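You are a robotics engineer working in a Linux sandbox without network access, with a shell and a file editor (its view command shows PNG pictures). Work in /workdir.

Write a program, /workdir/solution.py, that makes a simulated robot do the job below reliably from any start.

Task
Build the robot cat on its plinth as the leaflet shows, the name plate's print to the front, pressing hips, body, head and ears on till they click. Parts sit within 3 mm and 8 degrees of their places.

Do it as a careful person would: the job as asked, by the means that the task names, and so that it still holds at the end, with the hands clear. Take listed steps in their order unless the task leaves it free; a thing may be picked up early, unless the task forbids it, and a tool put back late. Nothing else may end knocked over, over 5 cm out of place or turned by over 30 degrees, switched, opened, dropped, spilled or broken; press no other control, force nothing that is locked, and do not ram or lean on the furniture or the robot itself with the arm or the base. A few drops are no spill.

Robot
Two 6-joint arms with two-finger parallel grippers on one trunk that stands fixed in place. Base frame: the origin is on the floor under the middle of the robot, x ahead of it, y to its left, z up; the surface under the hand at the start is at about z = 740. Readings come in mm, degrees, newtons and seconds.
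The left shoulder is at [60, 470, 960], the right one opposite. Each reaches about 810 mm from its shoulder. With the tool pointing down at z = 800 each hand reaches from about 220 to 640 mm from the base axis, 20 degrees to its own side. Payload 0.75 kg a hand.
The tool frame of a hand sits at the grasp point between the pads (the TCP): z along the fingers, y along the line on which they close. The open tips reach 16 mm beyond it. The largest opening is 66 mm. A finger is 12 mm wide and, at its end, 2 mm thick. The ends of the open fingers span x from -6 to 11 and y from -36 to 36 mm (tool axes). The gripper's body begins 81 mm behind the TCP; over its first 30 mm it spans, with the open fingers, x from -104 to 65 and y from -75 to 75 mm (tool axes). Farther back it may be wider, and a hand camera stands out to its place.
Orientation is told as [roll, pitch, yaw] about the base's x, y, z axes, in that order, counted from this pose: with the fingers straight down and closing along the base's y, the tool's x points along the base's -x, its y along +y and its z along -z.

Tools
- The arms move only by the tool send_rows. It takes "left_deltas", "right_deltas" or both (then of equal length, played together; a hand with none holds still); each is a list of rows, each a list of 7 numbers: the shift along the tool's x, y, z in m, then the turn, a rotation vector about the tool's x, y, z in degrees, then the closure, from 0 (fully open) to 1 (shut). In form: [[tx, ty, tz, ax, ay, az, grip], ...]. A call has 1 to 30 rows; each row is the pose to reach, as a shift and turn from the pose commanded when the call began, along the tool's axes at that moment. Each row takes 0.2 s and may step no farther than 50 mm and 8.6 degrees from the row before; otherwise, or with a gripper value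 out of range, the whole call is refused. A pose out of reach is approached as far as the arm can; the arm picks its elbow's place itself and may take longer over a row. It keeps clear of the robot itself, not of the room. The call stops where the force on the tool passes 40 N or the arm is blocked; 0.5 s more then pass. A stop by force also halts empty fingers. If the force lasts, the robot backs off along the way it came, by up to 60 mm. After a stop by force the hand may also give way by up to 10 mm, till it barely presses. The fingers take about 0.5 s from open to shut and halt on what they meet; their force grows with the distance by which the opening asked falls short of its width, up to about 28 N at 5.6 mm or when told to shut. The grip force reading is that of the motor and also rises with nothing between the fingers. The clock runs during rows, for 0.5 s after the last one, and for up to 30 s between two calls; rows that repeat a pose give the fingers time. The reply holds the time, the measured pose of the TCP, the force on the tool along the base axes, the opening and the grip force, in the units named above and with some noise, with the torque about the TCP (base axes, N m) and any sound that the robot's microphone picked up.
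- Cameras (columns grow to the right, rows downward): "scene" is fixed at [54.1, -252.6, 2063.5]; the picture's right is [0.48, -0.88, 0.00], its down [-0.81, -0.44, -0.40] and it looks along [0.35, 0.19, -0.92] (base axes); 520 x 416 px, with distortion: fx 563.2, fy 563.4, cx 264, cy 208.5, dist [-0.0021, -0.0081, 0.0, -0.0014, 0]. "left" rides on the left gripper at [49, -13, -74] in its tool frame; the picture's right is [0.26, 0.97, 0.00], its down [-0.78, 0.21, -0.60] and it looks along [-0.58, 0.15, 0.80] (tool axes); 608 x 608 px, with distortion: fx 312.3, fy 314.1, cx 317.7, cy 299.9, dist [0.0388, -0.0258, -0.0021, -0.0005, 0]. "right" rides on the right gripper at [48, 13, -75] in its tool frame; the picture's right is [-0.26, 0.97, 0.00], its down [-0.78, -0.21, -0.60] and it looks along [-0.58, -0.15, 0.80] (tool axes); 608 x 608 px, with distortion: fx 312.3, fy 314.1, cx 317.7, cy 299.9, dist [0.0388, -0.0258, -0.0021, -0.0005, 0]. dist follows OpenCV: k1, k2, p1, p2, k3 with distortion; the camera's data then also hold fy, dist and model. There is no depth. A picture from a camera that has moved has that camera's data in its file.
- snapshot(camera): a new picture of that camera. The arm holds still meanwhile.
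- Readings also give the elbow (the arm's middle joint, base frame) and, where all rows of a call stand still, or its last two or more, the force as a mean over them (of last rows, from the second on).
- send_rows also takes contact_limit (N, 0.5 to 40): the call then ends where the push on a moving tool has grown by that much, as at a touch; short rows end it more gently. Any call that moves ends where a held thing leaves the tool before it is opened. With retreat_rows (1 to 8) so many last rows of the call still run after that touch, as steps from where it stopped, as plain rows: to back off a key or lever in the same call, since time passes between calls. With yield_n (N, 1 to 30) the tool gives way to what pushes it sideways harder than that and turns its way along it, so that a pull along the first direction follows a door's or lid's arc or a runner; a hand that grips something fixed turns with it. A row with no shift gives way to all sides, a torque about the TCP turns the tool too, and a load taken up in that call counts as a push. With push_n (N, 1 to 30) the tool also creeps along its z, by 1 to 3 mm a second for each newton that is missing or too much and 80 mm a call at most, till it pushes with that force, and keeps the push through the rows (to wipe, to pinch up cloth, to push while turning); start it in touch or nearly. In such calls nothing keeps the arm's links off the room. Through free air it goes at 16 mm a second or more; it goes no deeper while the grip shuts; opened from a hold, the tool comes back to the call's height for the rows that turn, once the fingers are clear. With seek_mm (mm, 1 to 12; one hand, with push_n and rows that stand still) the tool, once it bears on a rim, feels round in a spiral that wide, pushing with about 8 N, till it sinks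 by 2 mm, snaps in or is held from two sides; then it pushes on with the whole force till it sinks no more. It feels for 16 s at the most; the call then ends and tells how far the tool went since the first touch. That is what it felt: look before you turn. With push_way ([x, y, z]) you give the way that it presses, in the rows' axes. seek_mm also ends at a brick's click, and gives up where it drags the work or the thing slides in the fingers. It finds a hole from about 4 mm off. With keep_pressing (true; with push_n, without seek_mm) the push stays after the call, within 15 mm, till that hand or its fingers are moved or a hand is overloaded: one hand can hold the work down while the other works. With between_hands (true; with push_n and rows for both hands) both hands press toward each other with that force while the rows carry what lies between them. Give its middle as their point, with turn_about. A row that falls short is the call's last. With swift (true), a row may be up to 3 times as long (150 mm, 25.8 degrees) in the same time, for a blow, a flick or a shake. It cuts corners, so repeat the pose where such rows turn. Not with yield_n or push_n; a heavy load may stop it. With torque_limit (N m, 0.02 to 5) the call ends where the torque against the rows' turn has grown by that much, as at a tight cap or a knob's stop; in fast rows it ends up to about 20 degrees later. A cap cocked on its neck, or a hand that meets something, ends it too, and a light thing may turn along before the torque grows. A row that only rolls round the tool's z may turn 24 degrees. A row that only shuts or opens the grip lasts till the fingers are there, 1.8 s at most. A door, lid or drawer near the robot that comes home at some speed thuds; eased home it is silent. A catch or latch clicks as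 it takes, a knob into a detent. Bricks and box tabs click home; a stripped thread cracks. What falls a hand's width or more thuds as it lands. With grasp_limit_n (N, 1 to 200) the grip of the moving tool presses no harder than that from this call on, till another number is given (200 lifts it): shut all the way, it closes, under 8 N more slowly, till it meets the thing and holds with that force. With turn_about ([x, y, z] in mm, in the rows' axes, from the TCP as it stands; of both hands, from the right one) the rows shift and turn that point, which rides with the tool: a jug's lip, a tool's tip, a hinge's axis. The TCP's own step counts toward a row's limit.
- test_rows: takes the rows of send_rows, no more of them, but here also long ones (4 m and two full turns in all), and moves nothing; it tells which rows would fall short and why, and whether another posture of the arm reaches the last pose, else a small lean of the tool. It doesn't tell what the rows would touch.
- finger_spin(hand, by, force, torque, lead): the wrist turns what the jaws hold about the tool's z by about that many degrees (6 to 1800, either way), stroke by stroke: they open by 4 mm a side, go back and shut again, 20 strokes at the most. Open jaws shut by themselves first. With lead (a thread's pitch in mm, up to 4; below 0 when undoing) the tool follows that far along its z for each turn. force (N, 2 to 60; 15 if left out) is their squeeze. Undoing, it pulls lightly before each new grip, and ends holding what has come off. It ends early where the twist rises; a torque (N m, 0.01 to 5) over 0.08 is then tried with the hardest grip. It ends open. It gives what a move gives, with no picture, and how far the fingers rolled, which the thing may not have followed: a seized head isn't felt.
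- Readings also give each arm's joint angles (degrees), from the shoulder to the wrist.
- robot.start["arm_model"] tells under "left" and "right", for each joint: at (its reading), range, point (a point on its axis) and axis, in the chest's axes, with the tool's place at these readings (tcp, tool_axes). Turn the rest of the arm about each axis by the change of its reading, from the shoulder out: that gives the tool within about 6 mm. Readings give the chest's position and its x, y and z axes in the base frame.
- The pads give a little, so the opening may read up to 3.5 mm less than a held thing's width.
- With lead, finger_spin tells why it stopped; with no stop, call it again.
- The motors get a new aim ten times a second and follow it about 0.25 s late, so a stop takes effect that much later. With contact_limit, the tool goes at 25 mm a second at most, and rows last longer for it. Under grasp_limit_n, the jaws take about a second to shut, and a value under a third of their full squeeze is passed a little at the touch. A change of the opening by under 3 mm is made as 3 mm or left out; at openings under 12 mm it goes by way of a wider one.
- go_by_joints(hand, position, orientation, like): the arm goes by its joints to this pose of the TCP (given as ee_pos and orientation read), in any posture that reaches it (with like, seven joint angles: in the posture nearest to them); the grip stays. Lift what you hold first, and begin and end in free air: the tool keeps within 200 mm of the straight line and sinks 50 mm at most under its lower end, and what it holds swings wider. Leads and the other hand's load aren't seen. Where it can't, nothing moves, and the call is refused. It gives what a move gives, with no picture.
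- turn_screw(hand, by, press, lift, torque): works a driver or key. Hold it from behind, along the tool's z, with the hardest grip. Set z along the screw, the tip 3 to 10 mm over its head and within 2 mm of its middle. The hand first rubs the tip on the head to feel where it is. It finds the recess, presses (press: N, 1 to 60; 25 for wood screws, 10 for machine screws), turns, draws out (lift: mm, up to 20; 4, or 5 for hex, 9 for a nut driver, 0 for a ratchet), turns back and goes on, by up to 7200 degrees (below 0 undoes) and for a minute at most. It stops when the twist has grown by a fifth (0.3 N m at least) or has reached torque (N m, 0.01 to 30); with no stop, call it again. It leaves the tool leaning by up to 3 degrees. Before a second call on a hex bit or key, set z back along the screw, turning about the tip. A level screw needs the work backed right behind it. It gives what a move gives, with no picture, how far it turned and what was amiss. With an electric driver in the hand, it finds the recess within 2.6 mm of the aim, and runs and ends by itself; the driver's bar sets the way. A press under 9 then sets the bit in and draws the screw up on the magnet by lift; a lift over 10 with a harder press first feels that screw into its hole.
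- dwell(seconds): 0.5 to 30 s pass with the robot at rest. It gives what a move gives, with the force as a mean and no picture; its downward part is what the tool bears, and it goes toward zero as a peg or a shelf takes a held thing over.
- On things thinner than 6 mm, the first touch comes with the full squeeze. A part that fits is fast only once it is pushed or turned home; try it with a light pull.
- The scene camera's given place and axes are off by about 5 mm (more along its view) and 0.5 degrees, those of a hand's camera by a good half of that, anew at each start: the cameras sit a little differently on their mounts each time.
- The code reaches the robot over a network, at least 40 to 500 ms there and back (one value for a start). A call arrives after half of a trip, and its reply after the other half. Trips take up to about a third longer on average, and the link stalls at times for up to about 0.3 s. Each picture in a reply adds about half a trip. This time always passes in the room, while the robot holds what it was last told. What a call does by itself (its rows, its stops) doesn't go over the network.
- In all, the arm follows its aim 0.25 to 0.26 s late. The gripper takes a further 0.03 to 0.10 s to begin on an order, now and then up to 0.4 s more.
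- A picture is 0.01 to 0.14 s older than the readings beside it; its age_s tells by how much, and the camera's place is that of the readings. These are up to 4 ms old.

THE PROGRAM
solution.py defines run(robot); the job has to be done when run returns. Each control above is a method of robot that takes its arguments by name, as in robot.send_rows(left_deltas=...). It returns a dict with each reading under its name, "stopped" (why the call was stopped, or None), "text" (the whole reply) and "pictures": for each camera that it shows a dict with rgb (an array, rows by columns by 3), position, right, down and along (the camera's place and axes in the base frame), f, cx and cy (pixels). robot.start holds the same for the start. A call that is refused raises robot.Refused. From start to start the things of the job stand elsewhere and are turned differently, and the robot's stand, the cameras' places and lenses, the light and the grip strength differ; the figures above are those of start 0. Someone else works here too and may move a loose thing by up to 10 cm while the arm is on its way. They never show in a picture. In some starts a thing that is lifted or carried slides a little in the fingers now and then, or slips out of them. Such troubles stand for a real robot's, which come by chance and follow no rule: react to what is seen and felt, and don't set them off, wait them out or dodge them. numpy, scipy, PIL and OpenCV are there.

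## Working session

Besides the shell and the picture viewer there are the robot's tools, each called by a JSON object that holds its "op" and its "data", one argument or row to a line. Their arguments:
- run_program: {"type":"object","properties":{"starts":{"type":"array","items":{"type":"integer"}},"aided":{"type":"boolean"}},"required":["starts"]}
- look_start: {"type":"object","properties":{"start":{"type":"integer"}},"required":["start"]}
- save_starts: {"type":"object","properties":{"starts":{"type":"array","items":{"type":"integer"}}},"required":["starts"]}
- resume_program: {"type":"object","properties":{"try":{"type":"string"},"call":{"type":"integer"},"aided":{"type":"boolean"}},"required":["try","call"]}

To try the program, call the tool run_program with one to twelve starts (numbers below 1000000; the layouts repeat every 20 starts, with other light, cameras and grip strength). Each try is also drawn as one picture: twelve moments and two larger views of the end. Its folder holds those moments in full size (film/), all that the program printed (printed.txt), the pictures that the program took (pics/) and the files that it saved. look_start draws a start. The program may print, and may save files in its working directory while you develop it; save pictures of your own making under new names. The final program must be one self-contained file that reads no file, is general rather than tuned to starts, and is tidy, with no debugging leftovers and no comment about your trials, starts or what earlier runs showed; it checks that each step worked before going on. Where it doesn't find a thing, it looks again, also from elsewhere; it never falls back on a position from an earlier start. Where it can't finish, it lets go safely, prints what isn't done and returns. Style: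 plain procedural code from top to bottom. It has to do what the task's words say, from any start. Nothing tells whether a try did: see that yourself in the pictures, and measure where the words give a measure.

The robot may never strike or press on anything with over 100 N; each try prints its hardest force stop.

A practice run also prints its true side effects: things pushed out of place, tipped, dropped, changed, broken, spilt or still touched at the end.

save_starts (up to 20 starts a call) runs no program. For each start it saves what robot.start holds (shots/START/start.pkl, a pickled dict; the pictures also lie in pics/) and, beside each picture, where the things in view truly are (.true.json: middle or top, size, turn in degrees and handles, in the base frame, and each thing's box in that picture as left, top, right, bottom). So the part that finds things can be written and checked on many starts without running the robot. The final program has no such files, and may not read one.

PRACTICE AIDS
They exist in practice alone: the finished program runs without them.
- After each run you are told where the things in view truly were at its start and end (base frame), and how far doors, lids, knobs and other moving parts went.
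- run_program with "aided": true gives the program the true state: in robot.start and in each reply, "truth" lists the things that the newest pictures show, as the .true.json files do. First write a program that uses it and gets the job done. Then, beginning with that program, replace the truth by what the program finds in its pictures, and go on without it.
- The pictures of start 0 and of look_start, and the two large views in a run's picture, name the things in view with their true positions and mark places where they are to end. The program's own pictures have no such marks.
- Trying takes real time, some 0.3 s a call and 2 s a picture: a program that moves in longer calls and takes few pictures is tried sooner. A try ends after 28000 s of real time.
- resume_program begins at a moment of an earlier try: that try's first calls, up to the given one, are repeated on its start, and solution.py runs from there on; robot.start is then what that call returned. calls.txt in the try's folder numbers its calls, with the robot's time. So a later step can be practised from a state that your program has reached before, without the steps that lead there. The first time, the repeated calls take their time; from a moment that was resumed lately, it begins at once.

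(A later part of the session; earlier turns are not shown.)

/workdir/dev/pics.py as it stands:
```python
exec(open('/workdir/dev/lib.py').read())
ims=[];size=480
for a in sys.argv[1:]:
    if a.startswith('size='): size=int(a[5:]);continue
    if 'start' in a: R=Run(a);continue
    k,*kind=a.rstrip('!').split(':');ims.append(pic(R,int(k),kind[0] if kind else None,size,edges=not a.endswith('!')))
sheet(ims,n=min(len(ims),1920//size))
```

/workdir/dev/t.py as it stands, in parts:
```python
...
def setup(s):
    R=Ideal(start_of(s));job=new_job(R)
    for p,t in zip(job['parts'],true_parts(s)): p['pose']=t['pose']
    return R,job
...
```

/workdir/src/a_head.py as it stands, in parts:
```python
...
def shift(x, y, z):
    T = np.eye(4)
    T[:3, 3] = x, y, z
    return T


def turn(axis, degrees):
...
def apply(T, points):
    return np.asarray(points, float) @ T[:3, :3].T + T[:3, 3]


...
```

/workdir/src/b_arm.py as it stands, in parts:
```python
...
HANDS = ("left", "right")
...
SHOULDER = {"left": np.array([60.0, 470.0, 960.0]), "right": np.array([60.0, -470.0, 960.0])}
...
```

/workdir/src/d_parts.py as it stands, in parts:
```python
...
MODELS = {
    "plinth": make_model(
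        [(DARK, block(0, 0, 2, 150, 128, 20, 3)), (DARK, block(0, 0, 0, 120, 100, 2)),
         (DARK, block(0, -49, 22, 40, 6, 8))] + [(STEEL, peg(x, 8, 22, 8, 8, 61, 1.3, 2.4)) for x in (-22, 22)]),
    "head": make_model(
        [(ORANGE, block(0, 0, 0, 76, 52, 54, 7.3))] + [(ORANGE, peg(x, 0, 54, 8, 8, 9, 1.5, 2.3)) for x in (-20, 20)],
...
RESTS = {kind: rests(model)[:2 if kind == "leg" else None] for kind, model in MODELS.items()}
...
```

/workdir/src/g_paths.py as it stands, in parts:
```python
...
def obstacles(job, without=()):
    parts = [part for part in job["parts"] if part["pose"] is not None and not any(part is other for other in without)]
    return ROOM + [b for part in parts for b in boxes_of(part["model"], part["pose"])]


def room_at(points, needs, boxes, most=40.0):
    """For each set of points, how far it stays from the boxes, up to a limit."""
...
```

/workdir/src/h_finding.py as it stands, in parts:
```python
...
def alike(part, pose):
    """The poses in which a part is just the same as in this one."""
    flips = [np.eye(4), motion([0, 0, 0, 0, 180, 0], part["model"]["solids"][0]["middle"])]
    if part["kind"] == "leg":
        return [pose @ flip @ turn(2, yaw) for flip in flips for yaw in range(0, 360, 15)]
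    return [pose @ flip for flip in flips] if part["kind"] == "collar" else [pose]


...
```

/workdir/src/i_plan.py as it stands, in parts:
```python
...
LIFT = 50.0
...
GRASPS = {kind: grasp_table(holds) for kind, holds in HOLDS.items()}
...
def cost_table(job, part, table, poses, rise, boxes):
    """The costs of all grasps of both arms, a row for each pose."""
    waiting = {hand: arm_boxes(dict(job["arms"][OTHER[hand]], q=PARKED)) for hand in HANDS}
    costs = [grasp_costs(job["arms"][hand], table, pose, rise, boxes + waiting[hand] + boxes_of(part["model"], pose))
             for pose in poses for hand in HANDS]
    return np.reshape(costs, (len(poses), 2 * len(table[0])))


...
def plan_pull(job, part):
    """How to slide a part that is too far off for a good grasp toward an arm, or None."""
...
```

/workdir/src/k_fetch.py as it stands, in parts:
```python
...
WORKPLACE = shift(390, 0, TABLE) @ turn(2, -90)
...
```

{"op": "run_program", "data": {
  "starts": [80,83,84,85,86,88,90,92,95,98],
  "aided": true
}}

```text
start 80: the program ran to its end; ended at 1046 s after 622 calls; force stops 0; side effects: none; picture: runs/017_start80/film.png
truly, at the start (base frame, mm): weighted plinth middle [554.0, -67.0, 781.0], turned -77.0 degrees; robot boot middle [406.0, 36.0, 751.0], turned -63.0 degrees; ribbed leg middle [438.0, -41.0, 753.0], turned -96.0 degrees; robot arm middle [577.0, 193.0, 768.0], turned 76.0 degrees; robot boot middle [401.0, -186.0, 751.0], turned -61.0 degrees; ribbed leg middle [573.0, -239.0, 753.0], turned -86.0 degrees; robot arm middle [515.0, -211.0, 768.0], turned -110.0 degrees; cat tail middle [359.0, -304.0, 774.0], turned -50.0 degrees; bell collar middle [600.0, -382.0, 745.0], turned -109.0 degrees; name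 plate middle [419.0, 197.0, 749.0], turned -83.0 degrees; hip block middle [645.0, 86.0, 758.0], turned -96.0 degrees; robot body middle [652.0, 222.0, 783.0], turned -91.0 degrees; cat head middle [688.0, -319.0, 771.0], turned -125.0 degrees; cat ear middle [365.0, 99.0, 757.0], turned -69.0 degrees; cat ear middle [534.0, -298.0, 757.0], turned -67.0 degrees
truly, at the end (base frame, mm): weighted plinth middle [391.0, 0.0, 781.0], turned -91.0 degrees; robot boot middle [389.0, 22.0, 773.0], turned -90.0 degrees; ribbed leg middle [400.0, 22.0, 797.0], turned -106.0 degrees; robot arm middle [399.0, 44.0, 862.0], turned 89.0 degrees; robot boot middle [389.0, -23.0, 773.0], turned -91.0 degrees; ribbed leg middle [399.0, -23.0, 797.0], turned -51.0 degrees; robot arm middle [398.0, -45.0, 862.0], turned -91.0 degrees; cat tail middle [443.0, -1.0, 852.0], turned -91.0 degrees; bell collar middle [395.0, -1.0, 899.0], turned -91.0 degrees; name plate middle [342.0, 0.0, 771.0], turned -91.0 degrees; hip block middle [414.0, -1.0, 828.0], turned -91.0 degrees; robot body middle [399.0, 0.0, 875.0], turned -91.0 degrees; cat head middle [399.0, -1.0, 936.0], turned -91.0 degrees; cat ear middle [400.0, 19.0, 976.0], turned -91.0 degrees; cat ear middle [399.0, -21.0, 975.0], turned -91.0 degrees
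Setback: the leg is not where it was
Setback: the body has slipped out of the fingers
Setback: the body has slipped out of the fingers
The cat is built.

start 83: the program ran to its end; ended at 1121 s after 555 calls; force stops 0; side effects: none; picture: runs/017_start83/film.png
truly, at the start (base frame, mm): weighted plinth middle [612.0, -62.0, 781.0], turned -56.0 degrees; robot boot middle [457.0, 49.0, 751.0], turned -68.0 degrees; ribbed leg middle [447.0, -28.0, 753.0], turned -92.0 degrees; robot arm middle [544.0, 142.0, 768.0], turned 93.0 degrees; robot boot middle [453.0, -119.0, 751.0], turned -94.0 degrees; ribbed leg middle [528.0, -231.0, 753.0], turned -114.0 degrees; robot arm middle [465.0, -229.0, 768.0], turned -86.0 degrees; cat tail middle [417.0, -328.0, 774.0], turned -73.0 degrees; bell collar middle [580.0, -380.0, 745.0], turned -106.0 degrees; name plate middle [482.0, 256.0, 749.0], turned -96.0 degrees; hip block middle [659.0, 97.0, 758.0], turned -80.0 degrees; robot body middle [544.0, 242.0, 783.0], turned -77.0 degrees; cat head middle [674.0, -337.0, 771.0], turned -71.0 degrees; cat ear middle [404.0, 112.0, 757.0], turned -114.0 degrees; cat ear middle [385.0, -225.0, 757.0], turned -106.0 degrees
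truly, at the end (base frame, mm): weighted plinth middle [383.0, 3.0, 781.0], turned -91.0 degrees; robot boot middle [381.0, 25.0, 773.0], turned -91.0 degrees; ribbed leg middle [391.0, 24.0, 797.0], turned -73.0 degrees; robot arm middle [520.0, 407.0, 768.0], turned -179.0 degrees; robot boot middle [380.0, -19.0, 773.0], turned -91.0 degrees; ribbed leg middle [390.0, -19.0, 797.0], turned -79.0 degrees; robot arm middle [465.0, -229.0, 768.0], turned -86.0 degrees; cat tail middle [435.0, 2.0, 852.0], turned -92.0 degrees; bell collar middle [580.0, -380.0, 745.0], turned -106.0 degrees; name plate middle [334.0, 3.0, 771.0], turned -91.0 degrees; hip block middle [406.0, 2.0, 828.0], turned -91.0 degrees; robot body middle [620.0, 213.0, 764.0], turned -52.0 degrees; cat head middle [674.0, -337.0, 771.0], turned -71.0 degrees; cat ear middle [404.0, 112.0, 757.0], turned -114.0 degrees; cat ear middle [385.0, -225.0, 757.0], turned -106.0 degrees
Setback: the boot has slipped out of the fingers
Setback: the boot is not where it was
Setback: the body has slipped out of the fingers
Setback: the body has slipped out of the fingers
Setback: the body cannot be grasped where it lies
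Setback: the body cannot be grasped where it lies
Not put on: body, arm, arm, collar, head, ear, ear

start 84: the program ran to its end; ended at 1164 s after 664 calls; force stops 0; side effects: none; picture: runs/017_start84/film.png
truly, at the start (base frame, mm): weighted plinth middle [583.0, -60.0, 781.0], turned -69.0 degrees; robot boot middle [416.0, 15.0, 751.0], turned -86.0 degrees; ribbed leg middle [511.0, 104.0, 753.0], turned -89.0 degrees; robot arm middle [525.0, 150.0, 768.0], turned 88.0 degrees; robot boot middle [377.0, -181.0, 751.0], turned -125.0 degrees; ribbed leg middle [533.0, -208.0, 753.0], turned -82.0 degrees; robot arm middle [473.0, -237.0, 768.0], turned -65.0 degrees; cat tail middle [367.0, -382.0, 774.0], turned -51.0 degrees; bell collar middle [631.0, -383.0, 745.0], turned -96.0 degrees; name plate middle [370.0, 227.0, 749.0], turned -62.0 degrees; hip block middle [671.0, 120.0, 758.0], turned -95.0 degrees; robot body middle [576.0, 260.0, 783.0], turned -60.0 degrees; cat head middle [672.0, -268.0, 771.0], turned -68.0 degrees; cat ear middle [395.0, 157.0, 757.0], turned -61.0 degrees; cat ear middle [510.0, -298.0, 757.0], turned -121.0 degrees
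truly, at the end (base frame, mm): weighted plinth middle [400.0, -6.0, 781.0], turned -91.0 degrees; robot boot middle [398.0, 17.0, 773.0], turned -90.0 degrees; ribbed leg middle [409.0, 16.0, 797.0], turned -58.0 degrees; robot arm middle [409.0, 38.0, 862.0], turned 89.0 degrees; robot boot middle [398.0, -28.0, 773.0], turned -90.0 degrees; ribbed leg middle [408.0, -28.0, 797.0], turned -50.0 degrees; robot arm middle [408.0, -50.0, 862.0], turned -90.0 degrees; cat tail middle [452.0, -7.0, 852.0], turned -91.0 degrees; bell collar middle [405.0, -6.0, 899.0], turned -91.0 degrees; name plate middle [352.0, -5.0, 771.0], turned -90.0 degrees; hip block middle [423.0, -6.0, 828.0], turned -91.0 degrees; robot body middle [408.0, -6.0, 875.0], turned -91.0 degrees; cat head middle [408.0, -6.0, 936.0], turned -91.0 degrees; cat ear middle [409.0, 14.0, 976.0], turned -91.0 degrees; cat ear middle [408.0, -26.0, 975.0], turned -91.0 degrees
Setback: the boot has slipped out of the fingers
Setback: the hips has slipped out of the fingers
Setback: the head has slipped out of the fingers
Setback: the ear has slipped out of the fingers
The cat is built.

start 85: the program ran to its end; ended at 1071 s after 618 calls; force stops 0; side effects: none; picture: runs/017_start85/film.png
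truly, at the start (base frame, mm): weighted plinth middle [595.0, -58.0, 781.0], turned -112.0 degrees; robot boot middle [459.0, -19.0, 751.0], turned -89.0 degrees; ribbed leg middle [453.0, 62.0, 753.0], turned -81.0 degrees; robot arm middle [568.0, 172.0, 768.0], turned 118.0 degrees; robot boot middle [415.0, -212.0, 751.0], turned -117.0 degrees; ribbed leg middle [505.0, -235.0, 753.0], turned -54.0 degrees; robot arm middle [626.0, -316.0, 768.0], turned -87.0 degrees; cat tail middle [438.0, -326.0, 774.0], turned -96.0 degrees; bell collar middle [579.0, -409.0, 745.0], turned -70.0 degrees; name plate middle [538.0, 261.0, 749.0], turned -109.0 degrees; hip block middle [678.0, 119.0, 758.0], turned -81.0 degrees; robot body middle [647.0, 229.0, 783.0], turned -74.0 degrees; cat head middle [696.0, -328.0, 771.0], turned -99.0 degrees; cat ear middle [436.0, 121.0, 757.0], turned -85.0 degrees; cat ear middle [553.0, -301.0, 757.0], turned -83.0 degrees
truly, at the end (base frame, mm): weighted plinth middle [394.0, -7.0, 781.0], turned -91.0 degrees; robot boot middle [392.0, -28.0, 773.0], turned -91.0 degrees; ribbed leg middle [402.0, 16.0, 797.0], turned -81.0 degrees; robot arm middle [403.0, 38.0, 862.0], turned 89.0 degrees; robot boot middle [393.0, 15.0, 773.0], turned -91.0 degrees; ribbed leg middle [401.0, -28.0, 797.0], turned -27.0 degrees; robot arm middle [400.0, -51.0, 862.0], turned -91.0 degrees; cat tail middle [445.0, -8.0, 852.0], turned -91.0 degrees; bell collar middle [398.0, -7.0, 899.0], turned -92.0 degrees; name plate middle [345.0, -6.0, 771.0], turned -91.0 degrees; hip block middle [417.0, -7.0, 828.0], turned -91.0 degrees; robot body middle [402.0, -7.0, 875.0], turned -91.0 degrees; cat head middle [402.0, -7.0, 936.0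], turned -92.0 degrees; cat ear middle [402.0, 12.0, 976.0], turned -92.0 degrees; cat ear middle [401.0, -28.0, 975.0], turned -92.0 degrees
Setback: the boot has slipped out of the fingers
Setback: the boot has slipped out of the fingers
Setback: the collar has slipped out of the fingers
The cat is built.

start 86: the program ran to its end; ended at 1067 s after 570 calls; force stops 0; side effects: none; picture: runs/017_start86/film.png
truly, at the start (base frame, mm): weighted plinth middle [575.0, -65.0, 781.0], turned -80.0 degrees; robot boot middle [472.0, 83.0, 751.0], turned -71.0 degrees; ribbed leg middle [561.0, 55.0, 753.0], turned -127.0 degrees; robot arm middle [564.0, 168.0, 768.0], turned 107.0 degrees; robot boot middle [475.0, -257.0, 751.0], turned -85.0 degrees; ribbed leg middle [558.0, -245.0, 753.0], turned -112.0 degrees; robot arm middle [546.0, -302.0, 768.0], turned -84.0 degrees; cat tail middle [402.0, -284.0, 774.0], turned -47.0 degrees; bell collar middle [548.0, -423.0, 745.0], turned -99.0 degrees; name plate middle [392.0, 135.0, 749.0], turned -83.0 degrees; hip block middle [646.0, 105.0, 758.0], turned -71.0 degrees; robot body middle [639.0, 255.0, 783.0], turned -89.0 degrees; cat head middle [693.0, -309.0, 771.0], turned -64.0 degrees; cat ear middle [357.0, 37.0, 757.0], turned -116.0 degrees; cat ear middle [344.0, -210.0, 757.0], turned -127.0 degrees
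truly, at the end (base frame, mm): weighted plinth middle [390.0, -5.0, 781.0], turned -91.0 degrees; robot boot middle [389.0, 17.0, 773.0], turned -91.0 degrees; ribbed leg middle [398.0, 18.0, 797.0], turned -122.0 degrees; robot arm middle [398.0, 39.0, 862.0], turned 89.0 degrees; robot boot middle [387.0, -27.0, 773.0], turned -91.0 degrees; ribbed leg middle [397.0, -27.0, 797.0], turned -83.0 degrees; robot arm middle [397.0, -50.0, 862.0], turned -91.0 degrees; cat tail middle [441.0, -6.0, 852.0], turned -91.0 degrees; bell collar middle [394.0, -6.0, 899.0], turned -91.0 degrees; name plate middle [341.0, -4.0, 771.0], turned -91.0 degrees; hip block middle [413.0, -6.0, 828.0], turned -91.0 degrees; robot body middle [398.0, -5.0, 875.0], turned -91.0 degrees; cat head middle [398.0, -5.0, 936.0], turned -91.0 degrees; cat ear middle [398.0, 14.0, 976.0], turned -91.0 degrees; cat ear middle [397.0, -26.0, 975.0], turned -91.0 degrees
Setback: the ear has slipped out of the fingers
Setback: the boot has slipped out of the fingers
The cat is built.

start 88: the program ran to its end; ended at 1085 s after 622 calls; force stops 0; side effects: none; picture: runs/017_start88/film.png
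truly, at the start (base frame, mm): weighted plinth middle [604.0, -71.0, 781.0], turned -73.0 degrees; robot boot middle [399.0, 65.0, 751.0], turned -133.0 degrees; ribbed leg middle [480.0, 5.0, 753.0], turned -109.0 degrees; robot arm middle [521.0, 153.0, 768.0], turned 91.0 degrees; robot boot middle [437.0, -233.0, 751.0], turned -120.0 degrees; ribbed leg middle [476.0, -111.0, 753.0], turned -108.0 degrees; robot arm middle [511.0, -264.0, 768.0], turned -123.0 degrees; cat tail middle [412.0, -335.0, 774.0], turned -46.0 degrees; bell collar middle [656.0, -394.0, 745.0], turned -44.0 degrees; name plate middle [512.0, 266.0, 749.0], turned -107.0 degrees; hip block middle [662.0, 91.0, 758.0], turned -91.0 degrees; robot body middle [584.0, 235.0, 783.0], turned -103.0 degrees; cat head middle [655.0, -237.0, 771.0], turned -80.0 degrees; cat ear middle [423.0, 176.0, 757.0], turned -85.0 degrees; cat ear middle [567.0, -341.0, 757.0], turned -94.0 degrees
truly, at the end (base frame, mm): weighted plinth middle [388.0, -1.0, 781.0], turned -91.0 degrees; robot boot middle [386.0, 21.0, 773.0], turned -91.0 degrees; ribbed leg middle [395.0, -23.0, 797.0], turned -108.0 degrees; robot arm middle [397.0, 43.0, 862.0], turned 89.0 degrees; robot boot middle [385.0, -23.0, 773.0], turned -90.0 degrees; ribbed leg middle [396.0, 20.0, 797.0], turned -77.0 degrees; robot arm middle [394.0, -45.0, 862.0], turned -92.0 degrees; cat tail middle [439.0, -2.0, 852.0], turned -91.0 degrees; bell collar middle [392.0, -1.0, 899.0], turned -92.0 degrees; name plate middle [339.0, 0.0, 771.0], turned -91.0 degrees; hip block middle [411.0, -2.0, 828.0], turned -92.0 degrees; robot body middle [396.0, -1.0, 875.0], turned -92.0 degrees; cat head middle [819.0, -52.0, 778.0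], turned -154.0 degrees; cat ear middle [423.0, 176.0, 757.0], turned -85.0 degrees; cat ear middle [567.0, -341.0, 757.0], turned -94.0 degrees
Setback: the boot has slipped out of the fingers
Setback: the leg is not where it was
Setback: the tail has slipped out of the fingers
Setback: the head has slipped out of the fingers
Setback: the head is not found
Setback: the head is not found
Setback: the head is not found
Not put on: head, ear, ear

start 90: the program ran to its end; ended at 1397 s after 762 calls; force stops 0; side effects: none; picture: runs/017_start90/film.png
truly, at the start (base frame, mm): weighted plinth middle [583.0, -81.0, 781.0], turned -101.0 degrees; robot boot middle [434.0, 77.0, 751.0], turned -104.0 degrees; ribbed leg middle [573.0, 114.0, 753.0], turned -65.0 degrees; robot arm middle [511.0, 78.0, 768.0], turned 79.0 degrees; robot boot middle [416.0, -107.0, 751.0], turned -128.0 degrees; ribbed leg middle [470.0, -196.0, 753.0], turned -119.0 degrees; robot arm middle [573.0, -281.0, 768.0], turned -123.0 degrees; cat tail middle [397.0, -344.0, 774.0], turned -75.0 degrees; bell collar middle [636.0, -416.0, 745.0], turned -44.0 degrees; name plate middle [381.0, 238.0, 749.0], turned -74.0 degrees; hip block middle [661.0, 78.0, 758.0], turned -79.0 degrees; robot body middle [548.0, 232.0, 783.0], turned -81.0 degrees; cat head middle [683.0, -309.0, 771.0], turned -118.0 degrees; cat ear middle [438.0, 169.0, 757.0], turned -110.0 degrees; cat ear middle [408.0, -281.0, 757.0], turned -110.0 degrees
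truly, at the end (base frame, mm): weighted plinth middle [397.0, 0.0, 781.0], turned -91.0 degrees; robot boot middle [396.0, 22.0, 773.0], turned -91.0 degrees; ribbed leg middle [405.0, 22.0, 797.0], turned 30.0 degrees; robot arm middle [406.0, 44.0, 862.0], turned 89.0 degrees; robot boot middle [395.0, -22.0, 773.0], turned -91.0 degrees; ribbed leg middle [404.0, -22.0, 797.0], turned -91.0 degrees; robot arm middle [404.0, -45.0, 862.0], turned -91.0 degrees; cat tail middle [449.0, -1.0, 852.0], turned -91.0 degrees; bell collar middle [401.0, 0.0, 899.0], turned -92.0 degrees; name plate middle [348.0, 1.0, 771.0], turned -91.0 degrees; hip block middle [420.0, -1.0, 828.0], turned -91.0 degrees; robot body middle [405.0, 0.0, 875.0], turned -91.0 degrees; cat head middle [405.0, 0.0, 936.0], turned -91.0 degrees; cat ear middle [406.0, 19.0, 976.0], turned -91.0 degrees; cat ear middle [405.0, -21.0, 975.0], turned -92.0 degrees
Setback: the boot has slipped out of the fingers
Setback: the boot has slipped out of the fingers
Setback: the boot has slipped out of the fingers
Setback: the leg has slipped out of the fingers
The cat is built.

start 92: the program ran to its end; ended at 1224 s after 708 calls; force stops 0; side effects: none; picture: runs/017_start92/film.png
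truly, at the start (base frame, mm): weighted plinth middle [620.0, -99.0, 781.0], turned -113.0 degrees; robot boot middle [413.0, 22.0, 751.0], turned -61.0 degrees; ribbed leg middle [530.0, 31.0, 753.0], turned -65.0 degrees; robot arm middle [440.0, 86.0, 768.0], turned 62.0 degrees; robot boot middle [455.0, -237.0, 751.0], turned -61.0 degrees; ribbed leg middle [456.0, -105.0, 753.0], turned -53.0 degrees; robot arm middle [520.0, -305.0, 768.0], turned -96.0 degrees; cat tail middle [438.0, -388.0, 774.0], turned -34.0 degrees; bell collar middle [657.0, -427.0, 745.0], turned -62.0 degrees; name plate middle [478.0, 211.0, 749.0], turned -112.0 degrees; hip block middle [663.0, 140.0, 758.0], turned -86.0 degrees; robot body middle [596.0, 260.0, 783.0], turned -96.0 degrees; cat head middle [663.0, -304.0, 771.0], turned -68.0 degrees; cat ear middle [427.0, 175.0, 757.0], turned -89.0 degrees; cat ear middle [389.0, -291.0, 757.0], turned -102.0 degrees
truly, at the end (base frame, mm): weighted plinth middle [389.0, -5.0, 781.0], turned -90.0 degrees; robot boot middle [387.0, 17.0, 773.0], turned -90.0 degrees; ribbed leg middle [397.0, 17.0, 797.0], turned -63.0 degrees; robot arm middle [398.0, 39.0, 862.0], turned 89.0 degrees; robot boot middle [387.0, -27.0, 773.0], turned -90.0 degrees; ribbed leg middle [397.0, -28.0, 797.0], turned -29.0 degrees; robot arm middle [396.0, -49.0, 862.0], turned -91.0 degrees; cat tail middle [440.0, -6.0, 852.0], turned -90.0 degrees; bell collar middle [393.0, -5.0, 899.0], turned -91.0 degrees; name plate middle [340.0, -5.0, 771.0], turned -91.0 degrees; hip block middle [412.0, -5.0, 828.0], turned -91.0 degrees; robot body middle [397.0, -5.0, 875.0], turned -91.0 degrees; cat head middle [397.0, -5.0, 936.0],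 turned -91.0 degrees; cat ear middle [398.0, 14.0, 976.0], turned -91.0 degrees; cat ear middle [397.0, -26.0, 975.0], turned -91.0 degrees
Setback: the leg has slipped out of the fingers
Setback: the arm has slipped out of the fingers
Setback: the ear has slipped out of the fingers
The cat is built.

start 95: the program ran to its end; ended at 1227 s after 600 calls; force stops 0; side effects: none; picture: runs/017_start95/film.png
truly, at the start (base frame, mm): weighted plinth middle [564.0, -72.0, 781.0], turned -75.0 degrees; robot boot middle [407.0, -21.0, 751.0], turned -133.0 degrees; ribbed leg middle [525.0, 81.0, 753.0], turned -66.0 degrees; robot arm middle [518.0, 146.0, 768.0], turned 60.0 degrees; robot boot middle [442.0, -212.0, 751.0], turned -117.0 degrees; ribbed leg middle [523.0, -267.0, 753.0], turned -96.0 degrees; robot arm middle [571.0, -311.0, 768.0], turned -68.0 degrees; cat tail middle [403.0, -398.0, 774.0], turned -93.0 degrees; bell collar middle [633.0, -427.0, 745.0], turned -96.0 degrees; name plate middle [396.0, 217.0, 749.0], turned -96.0 degrees; hip block middle [642.0, 74.0, 758.0], turned -85.0 degrees; robot body middle [580.0, 262.0, 783.0], turned -121.0 degrees; cat head middle [650.0, -238.0, 771.0], turned -63.0 degrees; cat ear middle [512.0, 200.0, 757.0], turned -98.0 degrees; cat ear middle [446.0, -332.0, 757.0], turned -116.0 degrees
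truly, at the end (base frame, mm): weighted plinth middle [379.0, 4.0, 781.0], turned -91.0 degrees; robot boot middle [377.0, -17.0, 773.0], turned -92.0 degrees; ribbed leg middle [388.0, 27.0, 797.0], turned -73.0 degrees; robot arm middle [388.0, 49.0, 862.0], turned 89.0 degrees; robot boot middle [378.0, 27.0, 773.0], turned -91.0 degrees; ribbed leg middle [387.0, -17.0, 797.0], turned -69.0 degrees; robot arm middle [386.0, -40.0, 862.0], turned -91.0 degrees; cat tail middle [430.0, 3.0, 852.0], turned -91.0 degrees; bell collar middle [383.0, 4.0, 899.0], turned -91.0 degrees; name plate middle [330.0, 6.0, 771.0], turned -91.0 degrees; hip block middle [402.0, 4.0, 828.0], turned -91.0 degrees; robot body middle [387.0, 4.0, 875.0], turned -91.0 degrees; cat head middle [387.0, 4.0, 936.0], turned -91.0 degrees; cat ear middle [387.0, 23.0, 976.0], turned -91.0 degrees; cat ear middle [386.0, -17.0, 975.0], turned -91.0 degrees
Setback: the plate has been moved
Setback: the body has slipped out of the fingers
Setback: the arm has slipped out of the fingers
Setback: the collar has slipped out of the fingers
The cat is built.

start 98: the program ran to its end; ended at 1435 s after 770 calls; force stops 0; side effects: none; picture: runs/017_start98/film.png
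truly, at the start (base frame, mm): weighted plinth middle [617.0, -66.0, 781.0], turned -82.0 degrees; robot boot middle [494.0, -41.0, 751.0], turned -67.0 degrees; ribbed leg middle [547.0, 89.0, 753.0], turned -86.0 degrees; robot arm middle [496.0, 86.0, 768.0], turned 57.0 degrees; robot boot middle [431.0, -240.0, 751.0], turned -53.0 degrees; ribbed leg middle [576.0, -251.0, 753.0], turned -77.0 degrees; robot arm middle [429.0, -174.0, 768.0], turned -115.0 degrees; cat tail middle [488.0, -372.0, 774.0], turned -83.0 degrees; bell collar middle [588.0, -360.0, 745.0], turned -104.0 degrees; name plate middle [367.0, 147.0, 749.0], turned -122.0 degrees; hip block middle [656.0, 100.0, 758.0], turned -89.0 degrees; robot body middle [598.0, 238.0, 783.0], turned -102.0 degrees; cat head middle [659.0, -258.0, 771.0], turned -101.0 degrees; cat ear middle [460.0, 143.0, 757.0], turned -81.0 degrees; cat ear middle [518.0, -230.0, 757.0], turned -74.0 degrees
truly, at the end (base frame, mm): weighted plinth middle [396.0, -1.0, 781.0], turned -91.0 degrees; robot boot middle [394.0, -23.0, 773.0], turned -91.0 degrees; ribbed leg middle [403.0, 21.0, 797.0], turned -102.0 degrees; robot arm middle [404.0, 43.0, 862.0], turned 89.0 degrees; robot boot middle [394.0, 21.0, 773.0], turned -91.0 degrees; ribbed leg middle [403.0, -24.0, 797.0], turned -92.0 degrees; robot arm middle [403.0, -45.0, 862.0], turned -91.0 degrees; cat tail middle [447.0, -2.0, 852.0], turned -90.0 degrees; bell collar middle [399.0, -1.0, 899.0], turned -90.0 degrees; name plate middle [346.0, -1.0, 771.0], turned -91.0 degrees; hip block middle [419.0, -1.0, 828.0], turned -91.0 degrees; robot body middle [404.0, -1.0, 875.0], turned -91.0 degrees; cat head middle [404.0, -1.0, 936.0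], turned -90.0 degrees; cat ear middle [404.0, 18.0, 976.0], turned -90.0 degrees; cat ear middle [403.0, -21.0, 975.0], turned -91.0 degrees
Setback: the plate is not where it was
Setback: the boot has slipped out of the fingers
Setback: the leg has slipped out of the fingers
Setback: the leg is not seen in the fingers
Setback: the head has slipped out of the fingers
Setback: the ear has slipped out of the fingers
The cat is built.
```

```bash
cd /workdir; grep -c DROP runs/017_*/out.txt; awk '/next body/{f=1} f' runs/017_start83/out.txt | grep -v -E "confirm|above|pushed|seeds" | cut -c1-200 | head -70; echo; awk '/next head/{f=1} f' runs/017_start88/out.txt | grep -v -E "confirm|above|pushed" | cut -c1-200 | head -24
```

```text
runs/017_start80/out.txt:1
runs/017_start83/out.txt:2
runs/017_start84/out.txt:4
runs/017_start85/out.txt:3
runs/017_start86/out.txt:2
runs/017_start88/out.txt:3
runs/017_start90/out.txt:4
runs/017_start92/out.txt:3
runs/017_start95/out.txt:4
runs/017_start98/out.txt:4
 773.6 == MARK next body call 400 pic 118 cpu 63
 773.6 TAKE body left 48.0 [10, 10] 0 True
 784.9 lying body [-0.4  -0.32 -0.18] 0.88 305.0 pic 119
 789.2 at grasp [ 0.19 -0.41 -0.92 -0.18  0.1  -0.24]
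 790.8 shut [ 0.19 -0.51 -1.32 -0.18  0.1  -0.25] gap 47.2 of 48.0
 790.8 DROP body 0 6 [560.58 236.21 769.98]
 794.7 == MARK SETBACK the body has slipped out of the fingers call 410 pic 120 cpu 63
 868.0   cand body [547.69 241.52 739.93] -77 [-0.  0.  1.] [   0.89 1410.      0.65]
 868.0 inspect body 5 [   0.9  1411.    203.92]
 868.0 == MARK stock call 445 pic 133 cpu 75
 868.0 == MARK next body call 445 pic 133 cpu 75
 868.0 TAKE body left 48.0 [10, 10] 0 True
 883.7 lying body [-0.12  0.38  0.15] 0.83 303.0 pic 134
 889.2 at grasp [ 0.5   0.06 -0.12  0.07  0.01  0.22]
 890.7 shut [ 0.9  -0.04  0.39  0.1  -0.09  0.14] gap 47.2 of 48.0
 892.7 held body [-0.44  0.43 -0.53 -0.22 -0.34  0.07] [  0.86 373.    47.2 ]  pic 135
 895.7    ! send_rows stopped in row 5 (left hand): the held thing left the tool; the commanded pose is now the measured one []
 896.7 == MARK SETBACK the body has slipped out of the fingers call 458 pic 136 cpu 75
 982.7   cand body [609.72 200.73 788.18] 128 [ 0.01  0.   -1.  ] [   0.46 1062.      0.11]
1003.1   cand body [605.69 204.1  786.78] 131 [-0.2   0.08 -0.98] [  0.29 985.     0.05]
1023.2   cand body [590.82 186.39 765.85] 128 [ 0.    1.   -0.05] [   0.76 1048.      0.4 ]
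1023.2 inspect body 5 [   0.94 1857.    728.51]
1023.2 == MARK stock call 510 pic 155 cpu 94
1023.2 == MARK next body call 510 pic 155 cpu 94
1023.2 TAKE arm left 28.0 [10, 10] 0 True
1040.7 lying arm [ 0.06 -0.62  2.61] 0.98 145.0 pic 156
1043.9 at grasp [0.24 0.64 1.02 0.12 0.02 0.1 ]
1045.7 shut [-0.26  0.44 -0.09  0.18  0.15  0.08] gap 27.0 of 28.0
1047.7 held arm [-0.24  0.44 -0.45 -0.1  -0.25  0.24] [  0.91 163.    27.  ]  pic 157
1052.2 held arm [-0.   -0.04  0.06  0.1   0.15  0.17] [  0.92 162.    27.  ]  pic 158
1055.8 set down [-0.43 -0.48  0.02 -0.15  0.25  0.11]
1061.2 lying arm [-0.14 -0.96  0.23] 0.91 146.0 pic 159
1061.2 == MARK SETBACK the body cannot be grasped where it lies call 527 pic 160 cpu 97
1112.4 == MARK stock call 553 pic 170 cpu 99
1112.4 == MARK next body call 553 pic 170 cpu 99
1112.4 == MARK SETBACK the body cannot be grasped where it lies call 553 pic 170 cpu 99
1121.2 cpu 99.036582461

 916.5 == MARK next head call 529 pic 155 cpu 75
 916.5 TAKE head right 48.0 [20, 20] 0 True
 923.3 lying head [-0.03 -0.21  0.12] 0.95 399.0 pic 156
 927.8 at grasp [ 1.41 -0.13  0.42  0.04 -0.17  0.1 ]
 929.2 shut [ 1.21  0.06  0.12  0.04 -0.17  0.09] gap 47.3 of 48.0
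 931.2 held head [ 0.07 -0.26 -0.41 -0.01 -0.16  0.  ] [  0.93 464.    47.3 ]  pic 157
 931.2 DROP head 10 16 [444.81 -32.49 965.6 ]
 938.4 == MARK SETBACK the head has slipped out of the fingers call 542 pic 158 cpu 77
 984.1   seeds head [(np.float64(0.24), array([372.,   1., 781.]))]
 984.1 == MARK stock call 570 pic 168 cpu 79
 984.1 == MARK next head call 570 pic 168 cpu 79
 984.1 == MARK SETBACK the head is not found call 570 pic 168 cpu 79
1028.0   seeds head [(np.float64(0.21), array([357.,  15., 753.])), (np.float64(0.21), array([399., -18., 835.]))]
1028.0 == MARK stock call 595 pic 178 cpu 82
1028.0 == MARK next head call 595 pic 178 cpu 82
1028.0 == MARK SETBACK the head is not found call 595 pic 178 cpu 82
1077.1   seeds head [(np.float64(0.19), array([387.,  -1., 784.]))]
1077.1 == MARK stock call 620 pic 188 cpu 85
1077.1 == MARK next head call 620 pic 188 cpu 85
1077.1 == MARK SETBACK the head is not found call 620 pic 188 cpu 85
1085.4 cpu 85.504877119
```

```bash
cd /workdir && cat dev/right.py; cat dev/t.py; python dev/pics.py 017_start83 154:body 161 162 >/dev/null 2>&1
```

```text
# can fallen parts be righted?
__name__='x';exec(open('/workdir/dev/t.py').read())
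rng=np.random.default_rng(int(os.environ.get('SEED',0)))
for kind in sys.argv[1:]:
    lies=list(RESTS[kind])
    for T in SQUARE_TURNS[::4]:
        if all(T[2,:3]@L[2,:3]<.9 for L in lies) and kind in('hips',) and T[2,2]>-.5:
            T=T@shift(*-MODELS[kind]['middle']);lies.append(shift(0,0,TABLE-apply(T,MODELS[kind]['points'])[:,2].min())@T)
    for lie in lies:
        res=[]
        for rep in range(2):
            R,job=setup(int(rng.integers(20)));job['plinth']['pose']=WORKPLACE;out.clear()
            for k,seat in STEPS:
                part=[p for p in job['parts'] if p['kind']==k and p['seat'] is None][0]
                if k==kind: break
                part.update(seat=seat,pose=WORKPLACE@seat)
            for p in job['parts']:
                if p['seat'] is None and (np.abs(p['pose'][:2,3]-[390,0])<110).all(): p['pose']=None
            while 1:
                part['pose']=shift(rng.uniform(300,680),rng.uniform(-400,330),0)@turn(2,rng.uniform(0,360))@lie
                if room_at(apply(part['pose'],part['model']['points'])[None],0,obstacles(job,[part])[1:])[0]>2: break
            at=part['pose'][:2,3].round();t0=time.time()
            try:
                for a in job['arms'].values(): park(job,a)
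                put_on(job,part,seat);res.append('%d(%ds)'%(len(out),time.time()-t0))
            except RuntimeError as e: res.append('FAIL %s %s %s'%(at,'NG' if 'where it lies' in str(e) else str(e)[-22:],out[-2:]))
        print(kind,lie[2,:3].round(2),*res,flush=True)
# planning feasibility with an ideal robot and no vision
exec(open('/workdir/dev/lib.py').read())
def see_held(*a): return True
def see_lying(*a): pass
def watch(*a): pass
def take_view(job,n): return dict(name=n,tool=tool_of(job['arms'][n]) if n!='scene' else None)
def sits(*a): return True
def see_stack(job,v,k,seat): return job['plinth']['pose']@seat
def press(job,*a): job['clicked']=True
STIFFNESS*=1000
_sg=set_gap
W=[0]
def set_gap(job,arm,gap):
    _sg(job,arm,gap)
_gp=grasp_part
def grasp_part(job,part,c): W[0]=c['width'];_gp(job,part,c)
LAG[:]=0;LAG_SPREAD[:]=0
out=[]
def DEBUG(*a):
    if a[0]=='TAKE': out.append('%s %s%d/%d%s'%(a[1][:3],a[2][0].upper(),*a[4],'' if a[6] else '*'))
    if a[0]=='PULL': out.append('PULL-%s'%(a[1]))
    if a[0]=='STROKE': out.append('S')
def setup(s):
    R=Ideal(start_of(s));job=new_job(R)
    for p,t in zip(job['parts'],true_parts(s)): p['pose']=t['pose']
    return R,job
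if __name__=='__main__':
  for s in [int(a) for a in sys.argv[1:]] or range(20):
    R,job=setup(s);t0=time.time();out.clear()
    try:
        out.append(''.join(v['name'][0] for spot in SWEEP for v in look_at(job,np.r_[spot,TABLE],UP,290)))
        build(job);check_cat(job)
        out.append(''.join(v['name'][0] for spot in SWEEP for v in look_at(job,np.r_[spot,TABLE],UP,290)))
        for arm in job['arms'].values(): park(job,arm)
    except RuntimeError as e: out.append('FAIL '+str(e))
    print(s,round(time.time()-t0),round(R.t),' '.join(o for o in out if len(sys.argv)>1 or '/' not in o or '*' in o),flush=True)
```

View /workdir/view/a.png

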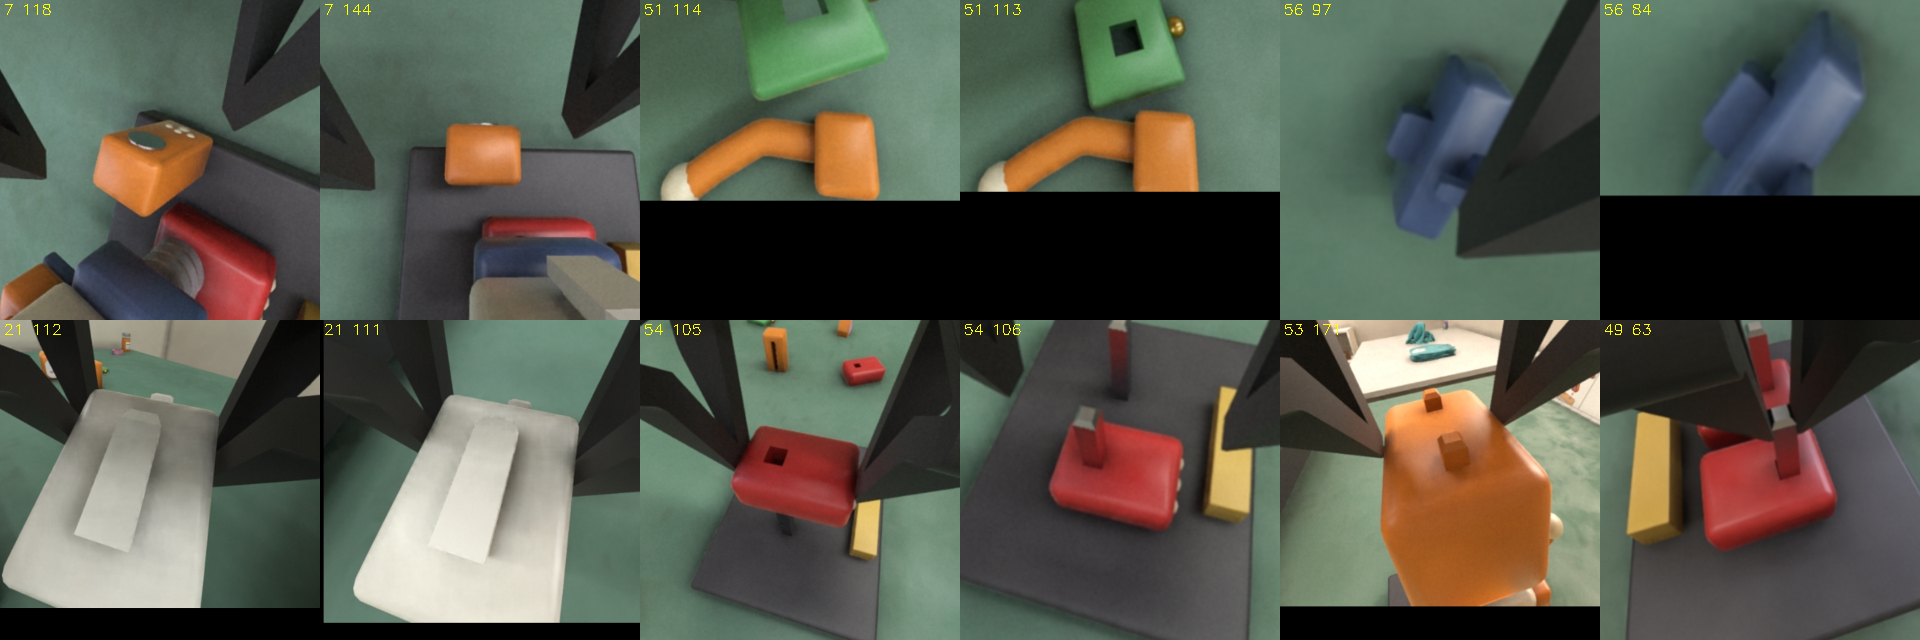

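```bash
cd /workdir && cat dev/pics.py; python dev/pics.py 017_start83 154:body 161 162 2>&1 | tail -5; ls runs/017_start83/pics | wc -l;  ls runs/017_start83/pics | tail -3; df -h /workdir | tail -1; du -sh runs
```

```text
exec(open('/workdir/dev/lib.py').read())
ims=[];size=480
for a in sys.argv[1:]:
    if a.startswith('size='): size=int(a[5:]);continue
    if 'start' in a: R=Run(a);continue
    k,*kind=a.rstrip('!').split(':');ims.append(pic(R,int(k),kind[0] if kind else None,size,edges=not a.endswith('!')))
sheet(ims,n=min(len(ims),1920//size))
  File "/workdir/dev/pics.py", line 6, in <module>
    k,*kind=a.rstrip('!').split(':');ims.append(pic(R,int(k),kind[0] if kind else None,size,edges=not a.endswith('!')))
                                                ~~~^^^^^^^^^^^^^^^^^^^^^^^^^^^^^^^^^^^^^^^^^^^^^^^^^^^^^^^^^^^^^^^^^^^
  File "<string>", line 82, in pic
ValueError: min() iterable argument is empty
346
598_right.png
600_right.json
600_right.png
/dev/vda        252G  5.0G   77G   7% /
3.4G	runs
```

```bash
cd /workdir && python dev/pics.py 017_start83 161 162 017_start88 168! 2>&1 | tail -5
```

```text
(no output)
```

View /workdir/view/a.png

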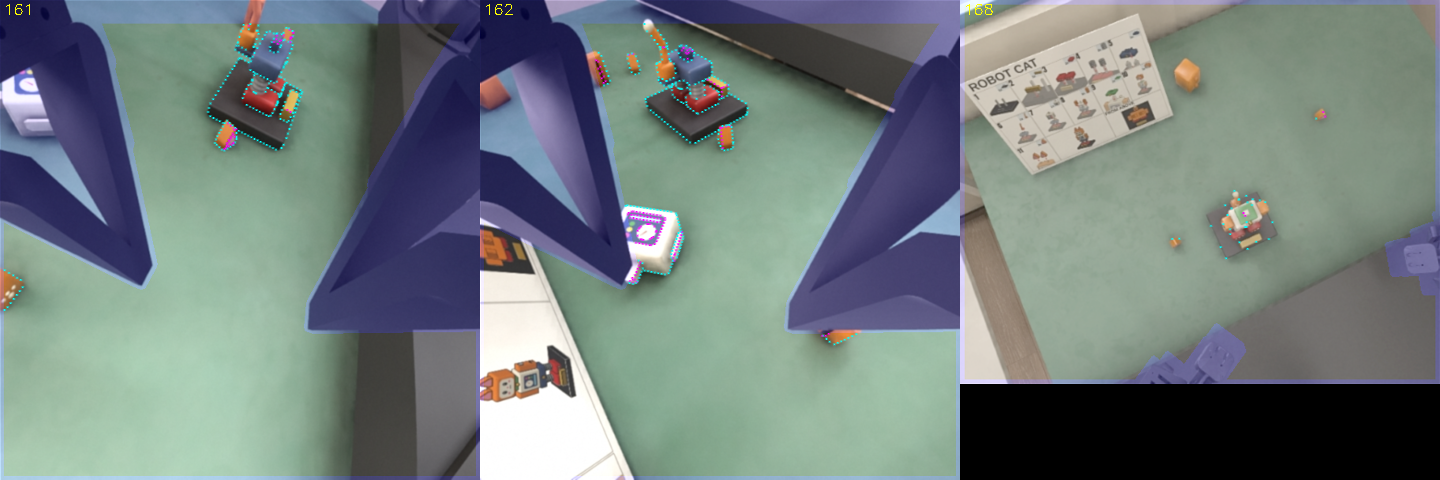

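```bash
cd /workdir && grep -h -B1 -E "slipped" runs/017_*/out.txt | grep -E "left the tool" | cut -c1-120; cat > dev/first.py <<'EOF'
# is there any first grasp or pull for a fallen part?
__name__='x';exec(open('/workdir/dev/t.py').read())
rng=np.random.default_rng(0)
R,job=setup(0)
for p in job['parts']: p['pose']=None
job['plinth']['pose']=WORKPLACE
for kind in sys.argv[1:] or [k for k in MODELS if k!='plinth']:
    part=[p for p in job['parts'] if p['kind']==kind][0];res=[]
    for lie in RESTS[kind]:
        n=[0,0,0];bad=[]
        for rep in range(30):
            while 1:
                xy=np.array([rng.uniform(290,690),rng.uniform(-430,320)]);part['pose']=shift(*xy,0)@turn(2,rng.uniform(0,360))@lie
                far=min(np.linalg.norm(xy-SHOULDER[h][:2]) for h in HANDS)
                if far<730 and room_at(apply(part['pose'],part['model']['points'])[None],0,obstacles(job,[part])[1:])[0]>2: break
            t=np.isfinite(cost_table(job,part,GRASPS[kind],alike(part,part['pose'])[::5],LIFT,obstacles(job,[part])).min())
            k=0 if t else 1 if plan_pull(job,part) else 2;n[k]+=1
            if k==2: bad.append(round(far))
        print(kind,lie[2,:3].round(1),n,bad,flush=True)
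    part['pose']=None
EOF
export OMP_NUM_THREADS=1 OPENBLAS_NUM_THREADS=1; time python dev/first.py
```

```text
 703.3    ! send_rows stopped in row 6 (left hand): the held thing left the tool; the commanded pose is now the measured
 895.7    ! send_rows stopped in row 5 (left hand): the held thing left the tool; the commanded pose is now the measured
head [0. 0. 1.] [30, 0, 0] []
head [ 0. -1.  0.] [27, 0, 3] [660, 651, 647]
head [0. 1. 0.] [29, 0, 1] [652]
head [ 0.  -0.4 -0.9] [24, 0, 6] [589, 712, 661, 467, 659, 724]
head [ 0.   0.4 -0.9] [27, 0, 3] [686, 580, 656]
head [-1.  0.  0.] [30, 0, 0] []
head [1. 0. 0.] [29, 1, 0] []
head [-0.6  0.  -0.8] [29, 0, 1] [624]
hips [0. 0. 1.] [30, 0, 0] []
hips [ 0.  -0.4 -0.9] [23, 1, 6] [618, 626, 668, 716, 540, 639]
hips [ 0.   0.7 -0.7] [0, 13, 17] [494, 462, 473, 367, 470, 494, 561, 510, 399, 531, 364, 281, 531, 550, 288, 485, 513]
hips [0. 1. 0.] [19, 11, 0] []
hips [-1.  0.  0.] [28, 2, 0] []
hips [1. 0. 0.] [26, 1, 3] [723, 673, 682]
boot [0. 0. 1.] [29, 1, 0] []
boot [ 0.  0. -1.] [30, 0, 0] []
boot [-1.  0.  0.] [30, 0, 0] []
boot [1. 0. 0.] [30, 0, 0] []
boot [ 0.   1.  -0.2] [30, 0, 0] []
boot [ 0. -1.  0.] [30, 0, 0] []
collar [0. 0. 1.] [26, 0, 4] [728, 720, 682, 700]
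collar [ 0.  0. -1.] [0, 3, 27] [695, 381, 517, 489, 420, 541, 515, 289, 438, 389, 347, 457, 539, 672, 444, 418, 435, 539, 521, 435, 604, 560, 413, 378, 370, 408, 441]
collar [ 0. -1.  0.] [29, 1, 0] []
collar [-1.  0.  0.] [29, 1, 0] []
collar [1. 0. 0.] [27, 3, 0] []
collar [-0.4  0.9  0. ] [26, 1, 3] [273, 338, 435]
collar [0.4 0.9 0. ] [28, 1, 1] [519]
plate [0. 0. 1.] [30, 0, 0] []
plate [ 0. -1.  0.] [26, 4, 0] []
plate [ 0.  0. -1.] [27, 3, 0] []
plate [0. 1. 0.] [21, 9, 0] []
plate [-1.  0.  0.] [29, 1, 0] []
plate [1. 0. 0.] [29, 1, 0] []
arm [0. 0. 1.] [30, 0, 0] []
arm [-1.  0.  0.] [27, 3, 0] []
arm [1. 0. 0.] [27, 3, 0] []
arm [0. 1. 0.] [30, 0, 0] []
arm [ 0. -1.  0.] [27, 3, 0] []
arm [ 0.  0. -1.] [29, 1, 0] []
tail [0. 0. 1.] [29, 1, 0] []
tail [-1.   0.  -0.1] [27, 2, 1] [725]
tail [ 1.   0.  -0.1] [26, 4, 0] []
tail [ 0.   1.  -0.1] [23, 4, 3] [719, 729, 719]
tail [-0.8  0.5 -0.3] [0, 11, 19] [552, 478, 548, 456, 295, 572, 456, 495, 449, 407, 569, 337, 544, 390, 290, 532, 360, 352, 400]
tail [ 0.8  0.5 -0.3] [0, 14, 16] [439, 334, 458, 460, 478, 491, 502, 521, 354, 548, 496, 435, 375, 496, 315, 501]
tail [ 0.  -1.   0.1] [22, 8, 0] []
tail [-0.6 -0.8  0.1] [25, 3, 2] [302, 291]
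tail [ 0.6 -0.8  0.1] [20, 7, 3] [530, 374, 719]
ear [0. 0. 1.] [30, 0, 0] []
ear [ 0. -1.  0.] [25, 5, 0] []
ear [ 0.9  0.  -0.4] [27, 3, 0] []
ear [0. 1. 0.] [24, 6, 0] []
ear [-0.9  0.  -0.4] [29, 1, 0] []
body [0. 0. 1.] [30, 0, 0] []
body [ 0. -1.  0.] [19, 0, 11] [663, 699, 689, 564, 623, 664, 618, 718, 614, 532, 387]
body [0. 1. 0.] [19, 2, 9] [559, 648, 668, 639, 603, 391, 638, 546, 571]
body [0.9 0.5 0. ] [28, 1, 1] [648]
body [-0.9  0.5  0. ] [28, 0, 2] [536, 606]
body [1. 0. 0.] [30, 0, 0] []
body [ 0.7  0.  -0.7] [30, 0, 0] []
body [-1.  0.  0.] [28, 2, 0] []
body [-0.7  0.  -0.7] [27, 1, 2] [716, 693]
body [0.9 0.  0.5] [28, 0, 2] [714, 618]
body [-0.9  0.   0.5] [28, 0, 2] [671, 642]
leg [0. 0. 1.] [30, 0, 0] []
leg [-0.4  0.9  0. ] [30, 0, 0] []
real	0m58.707s
user	0m58.020s
sys	0m0.610s
```

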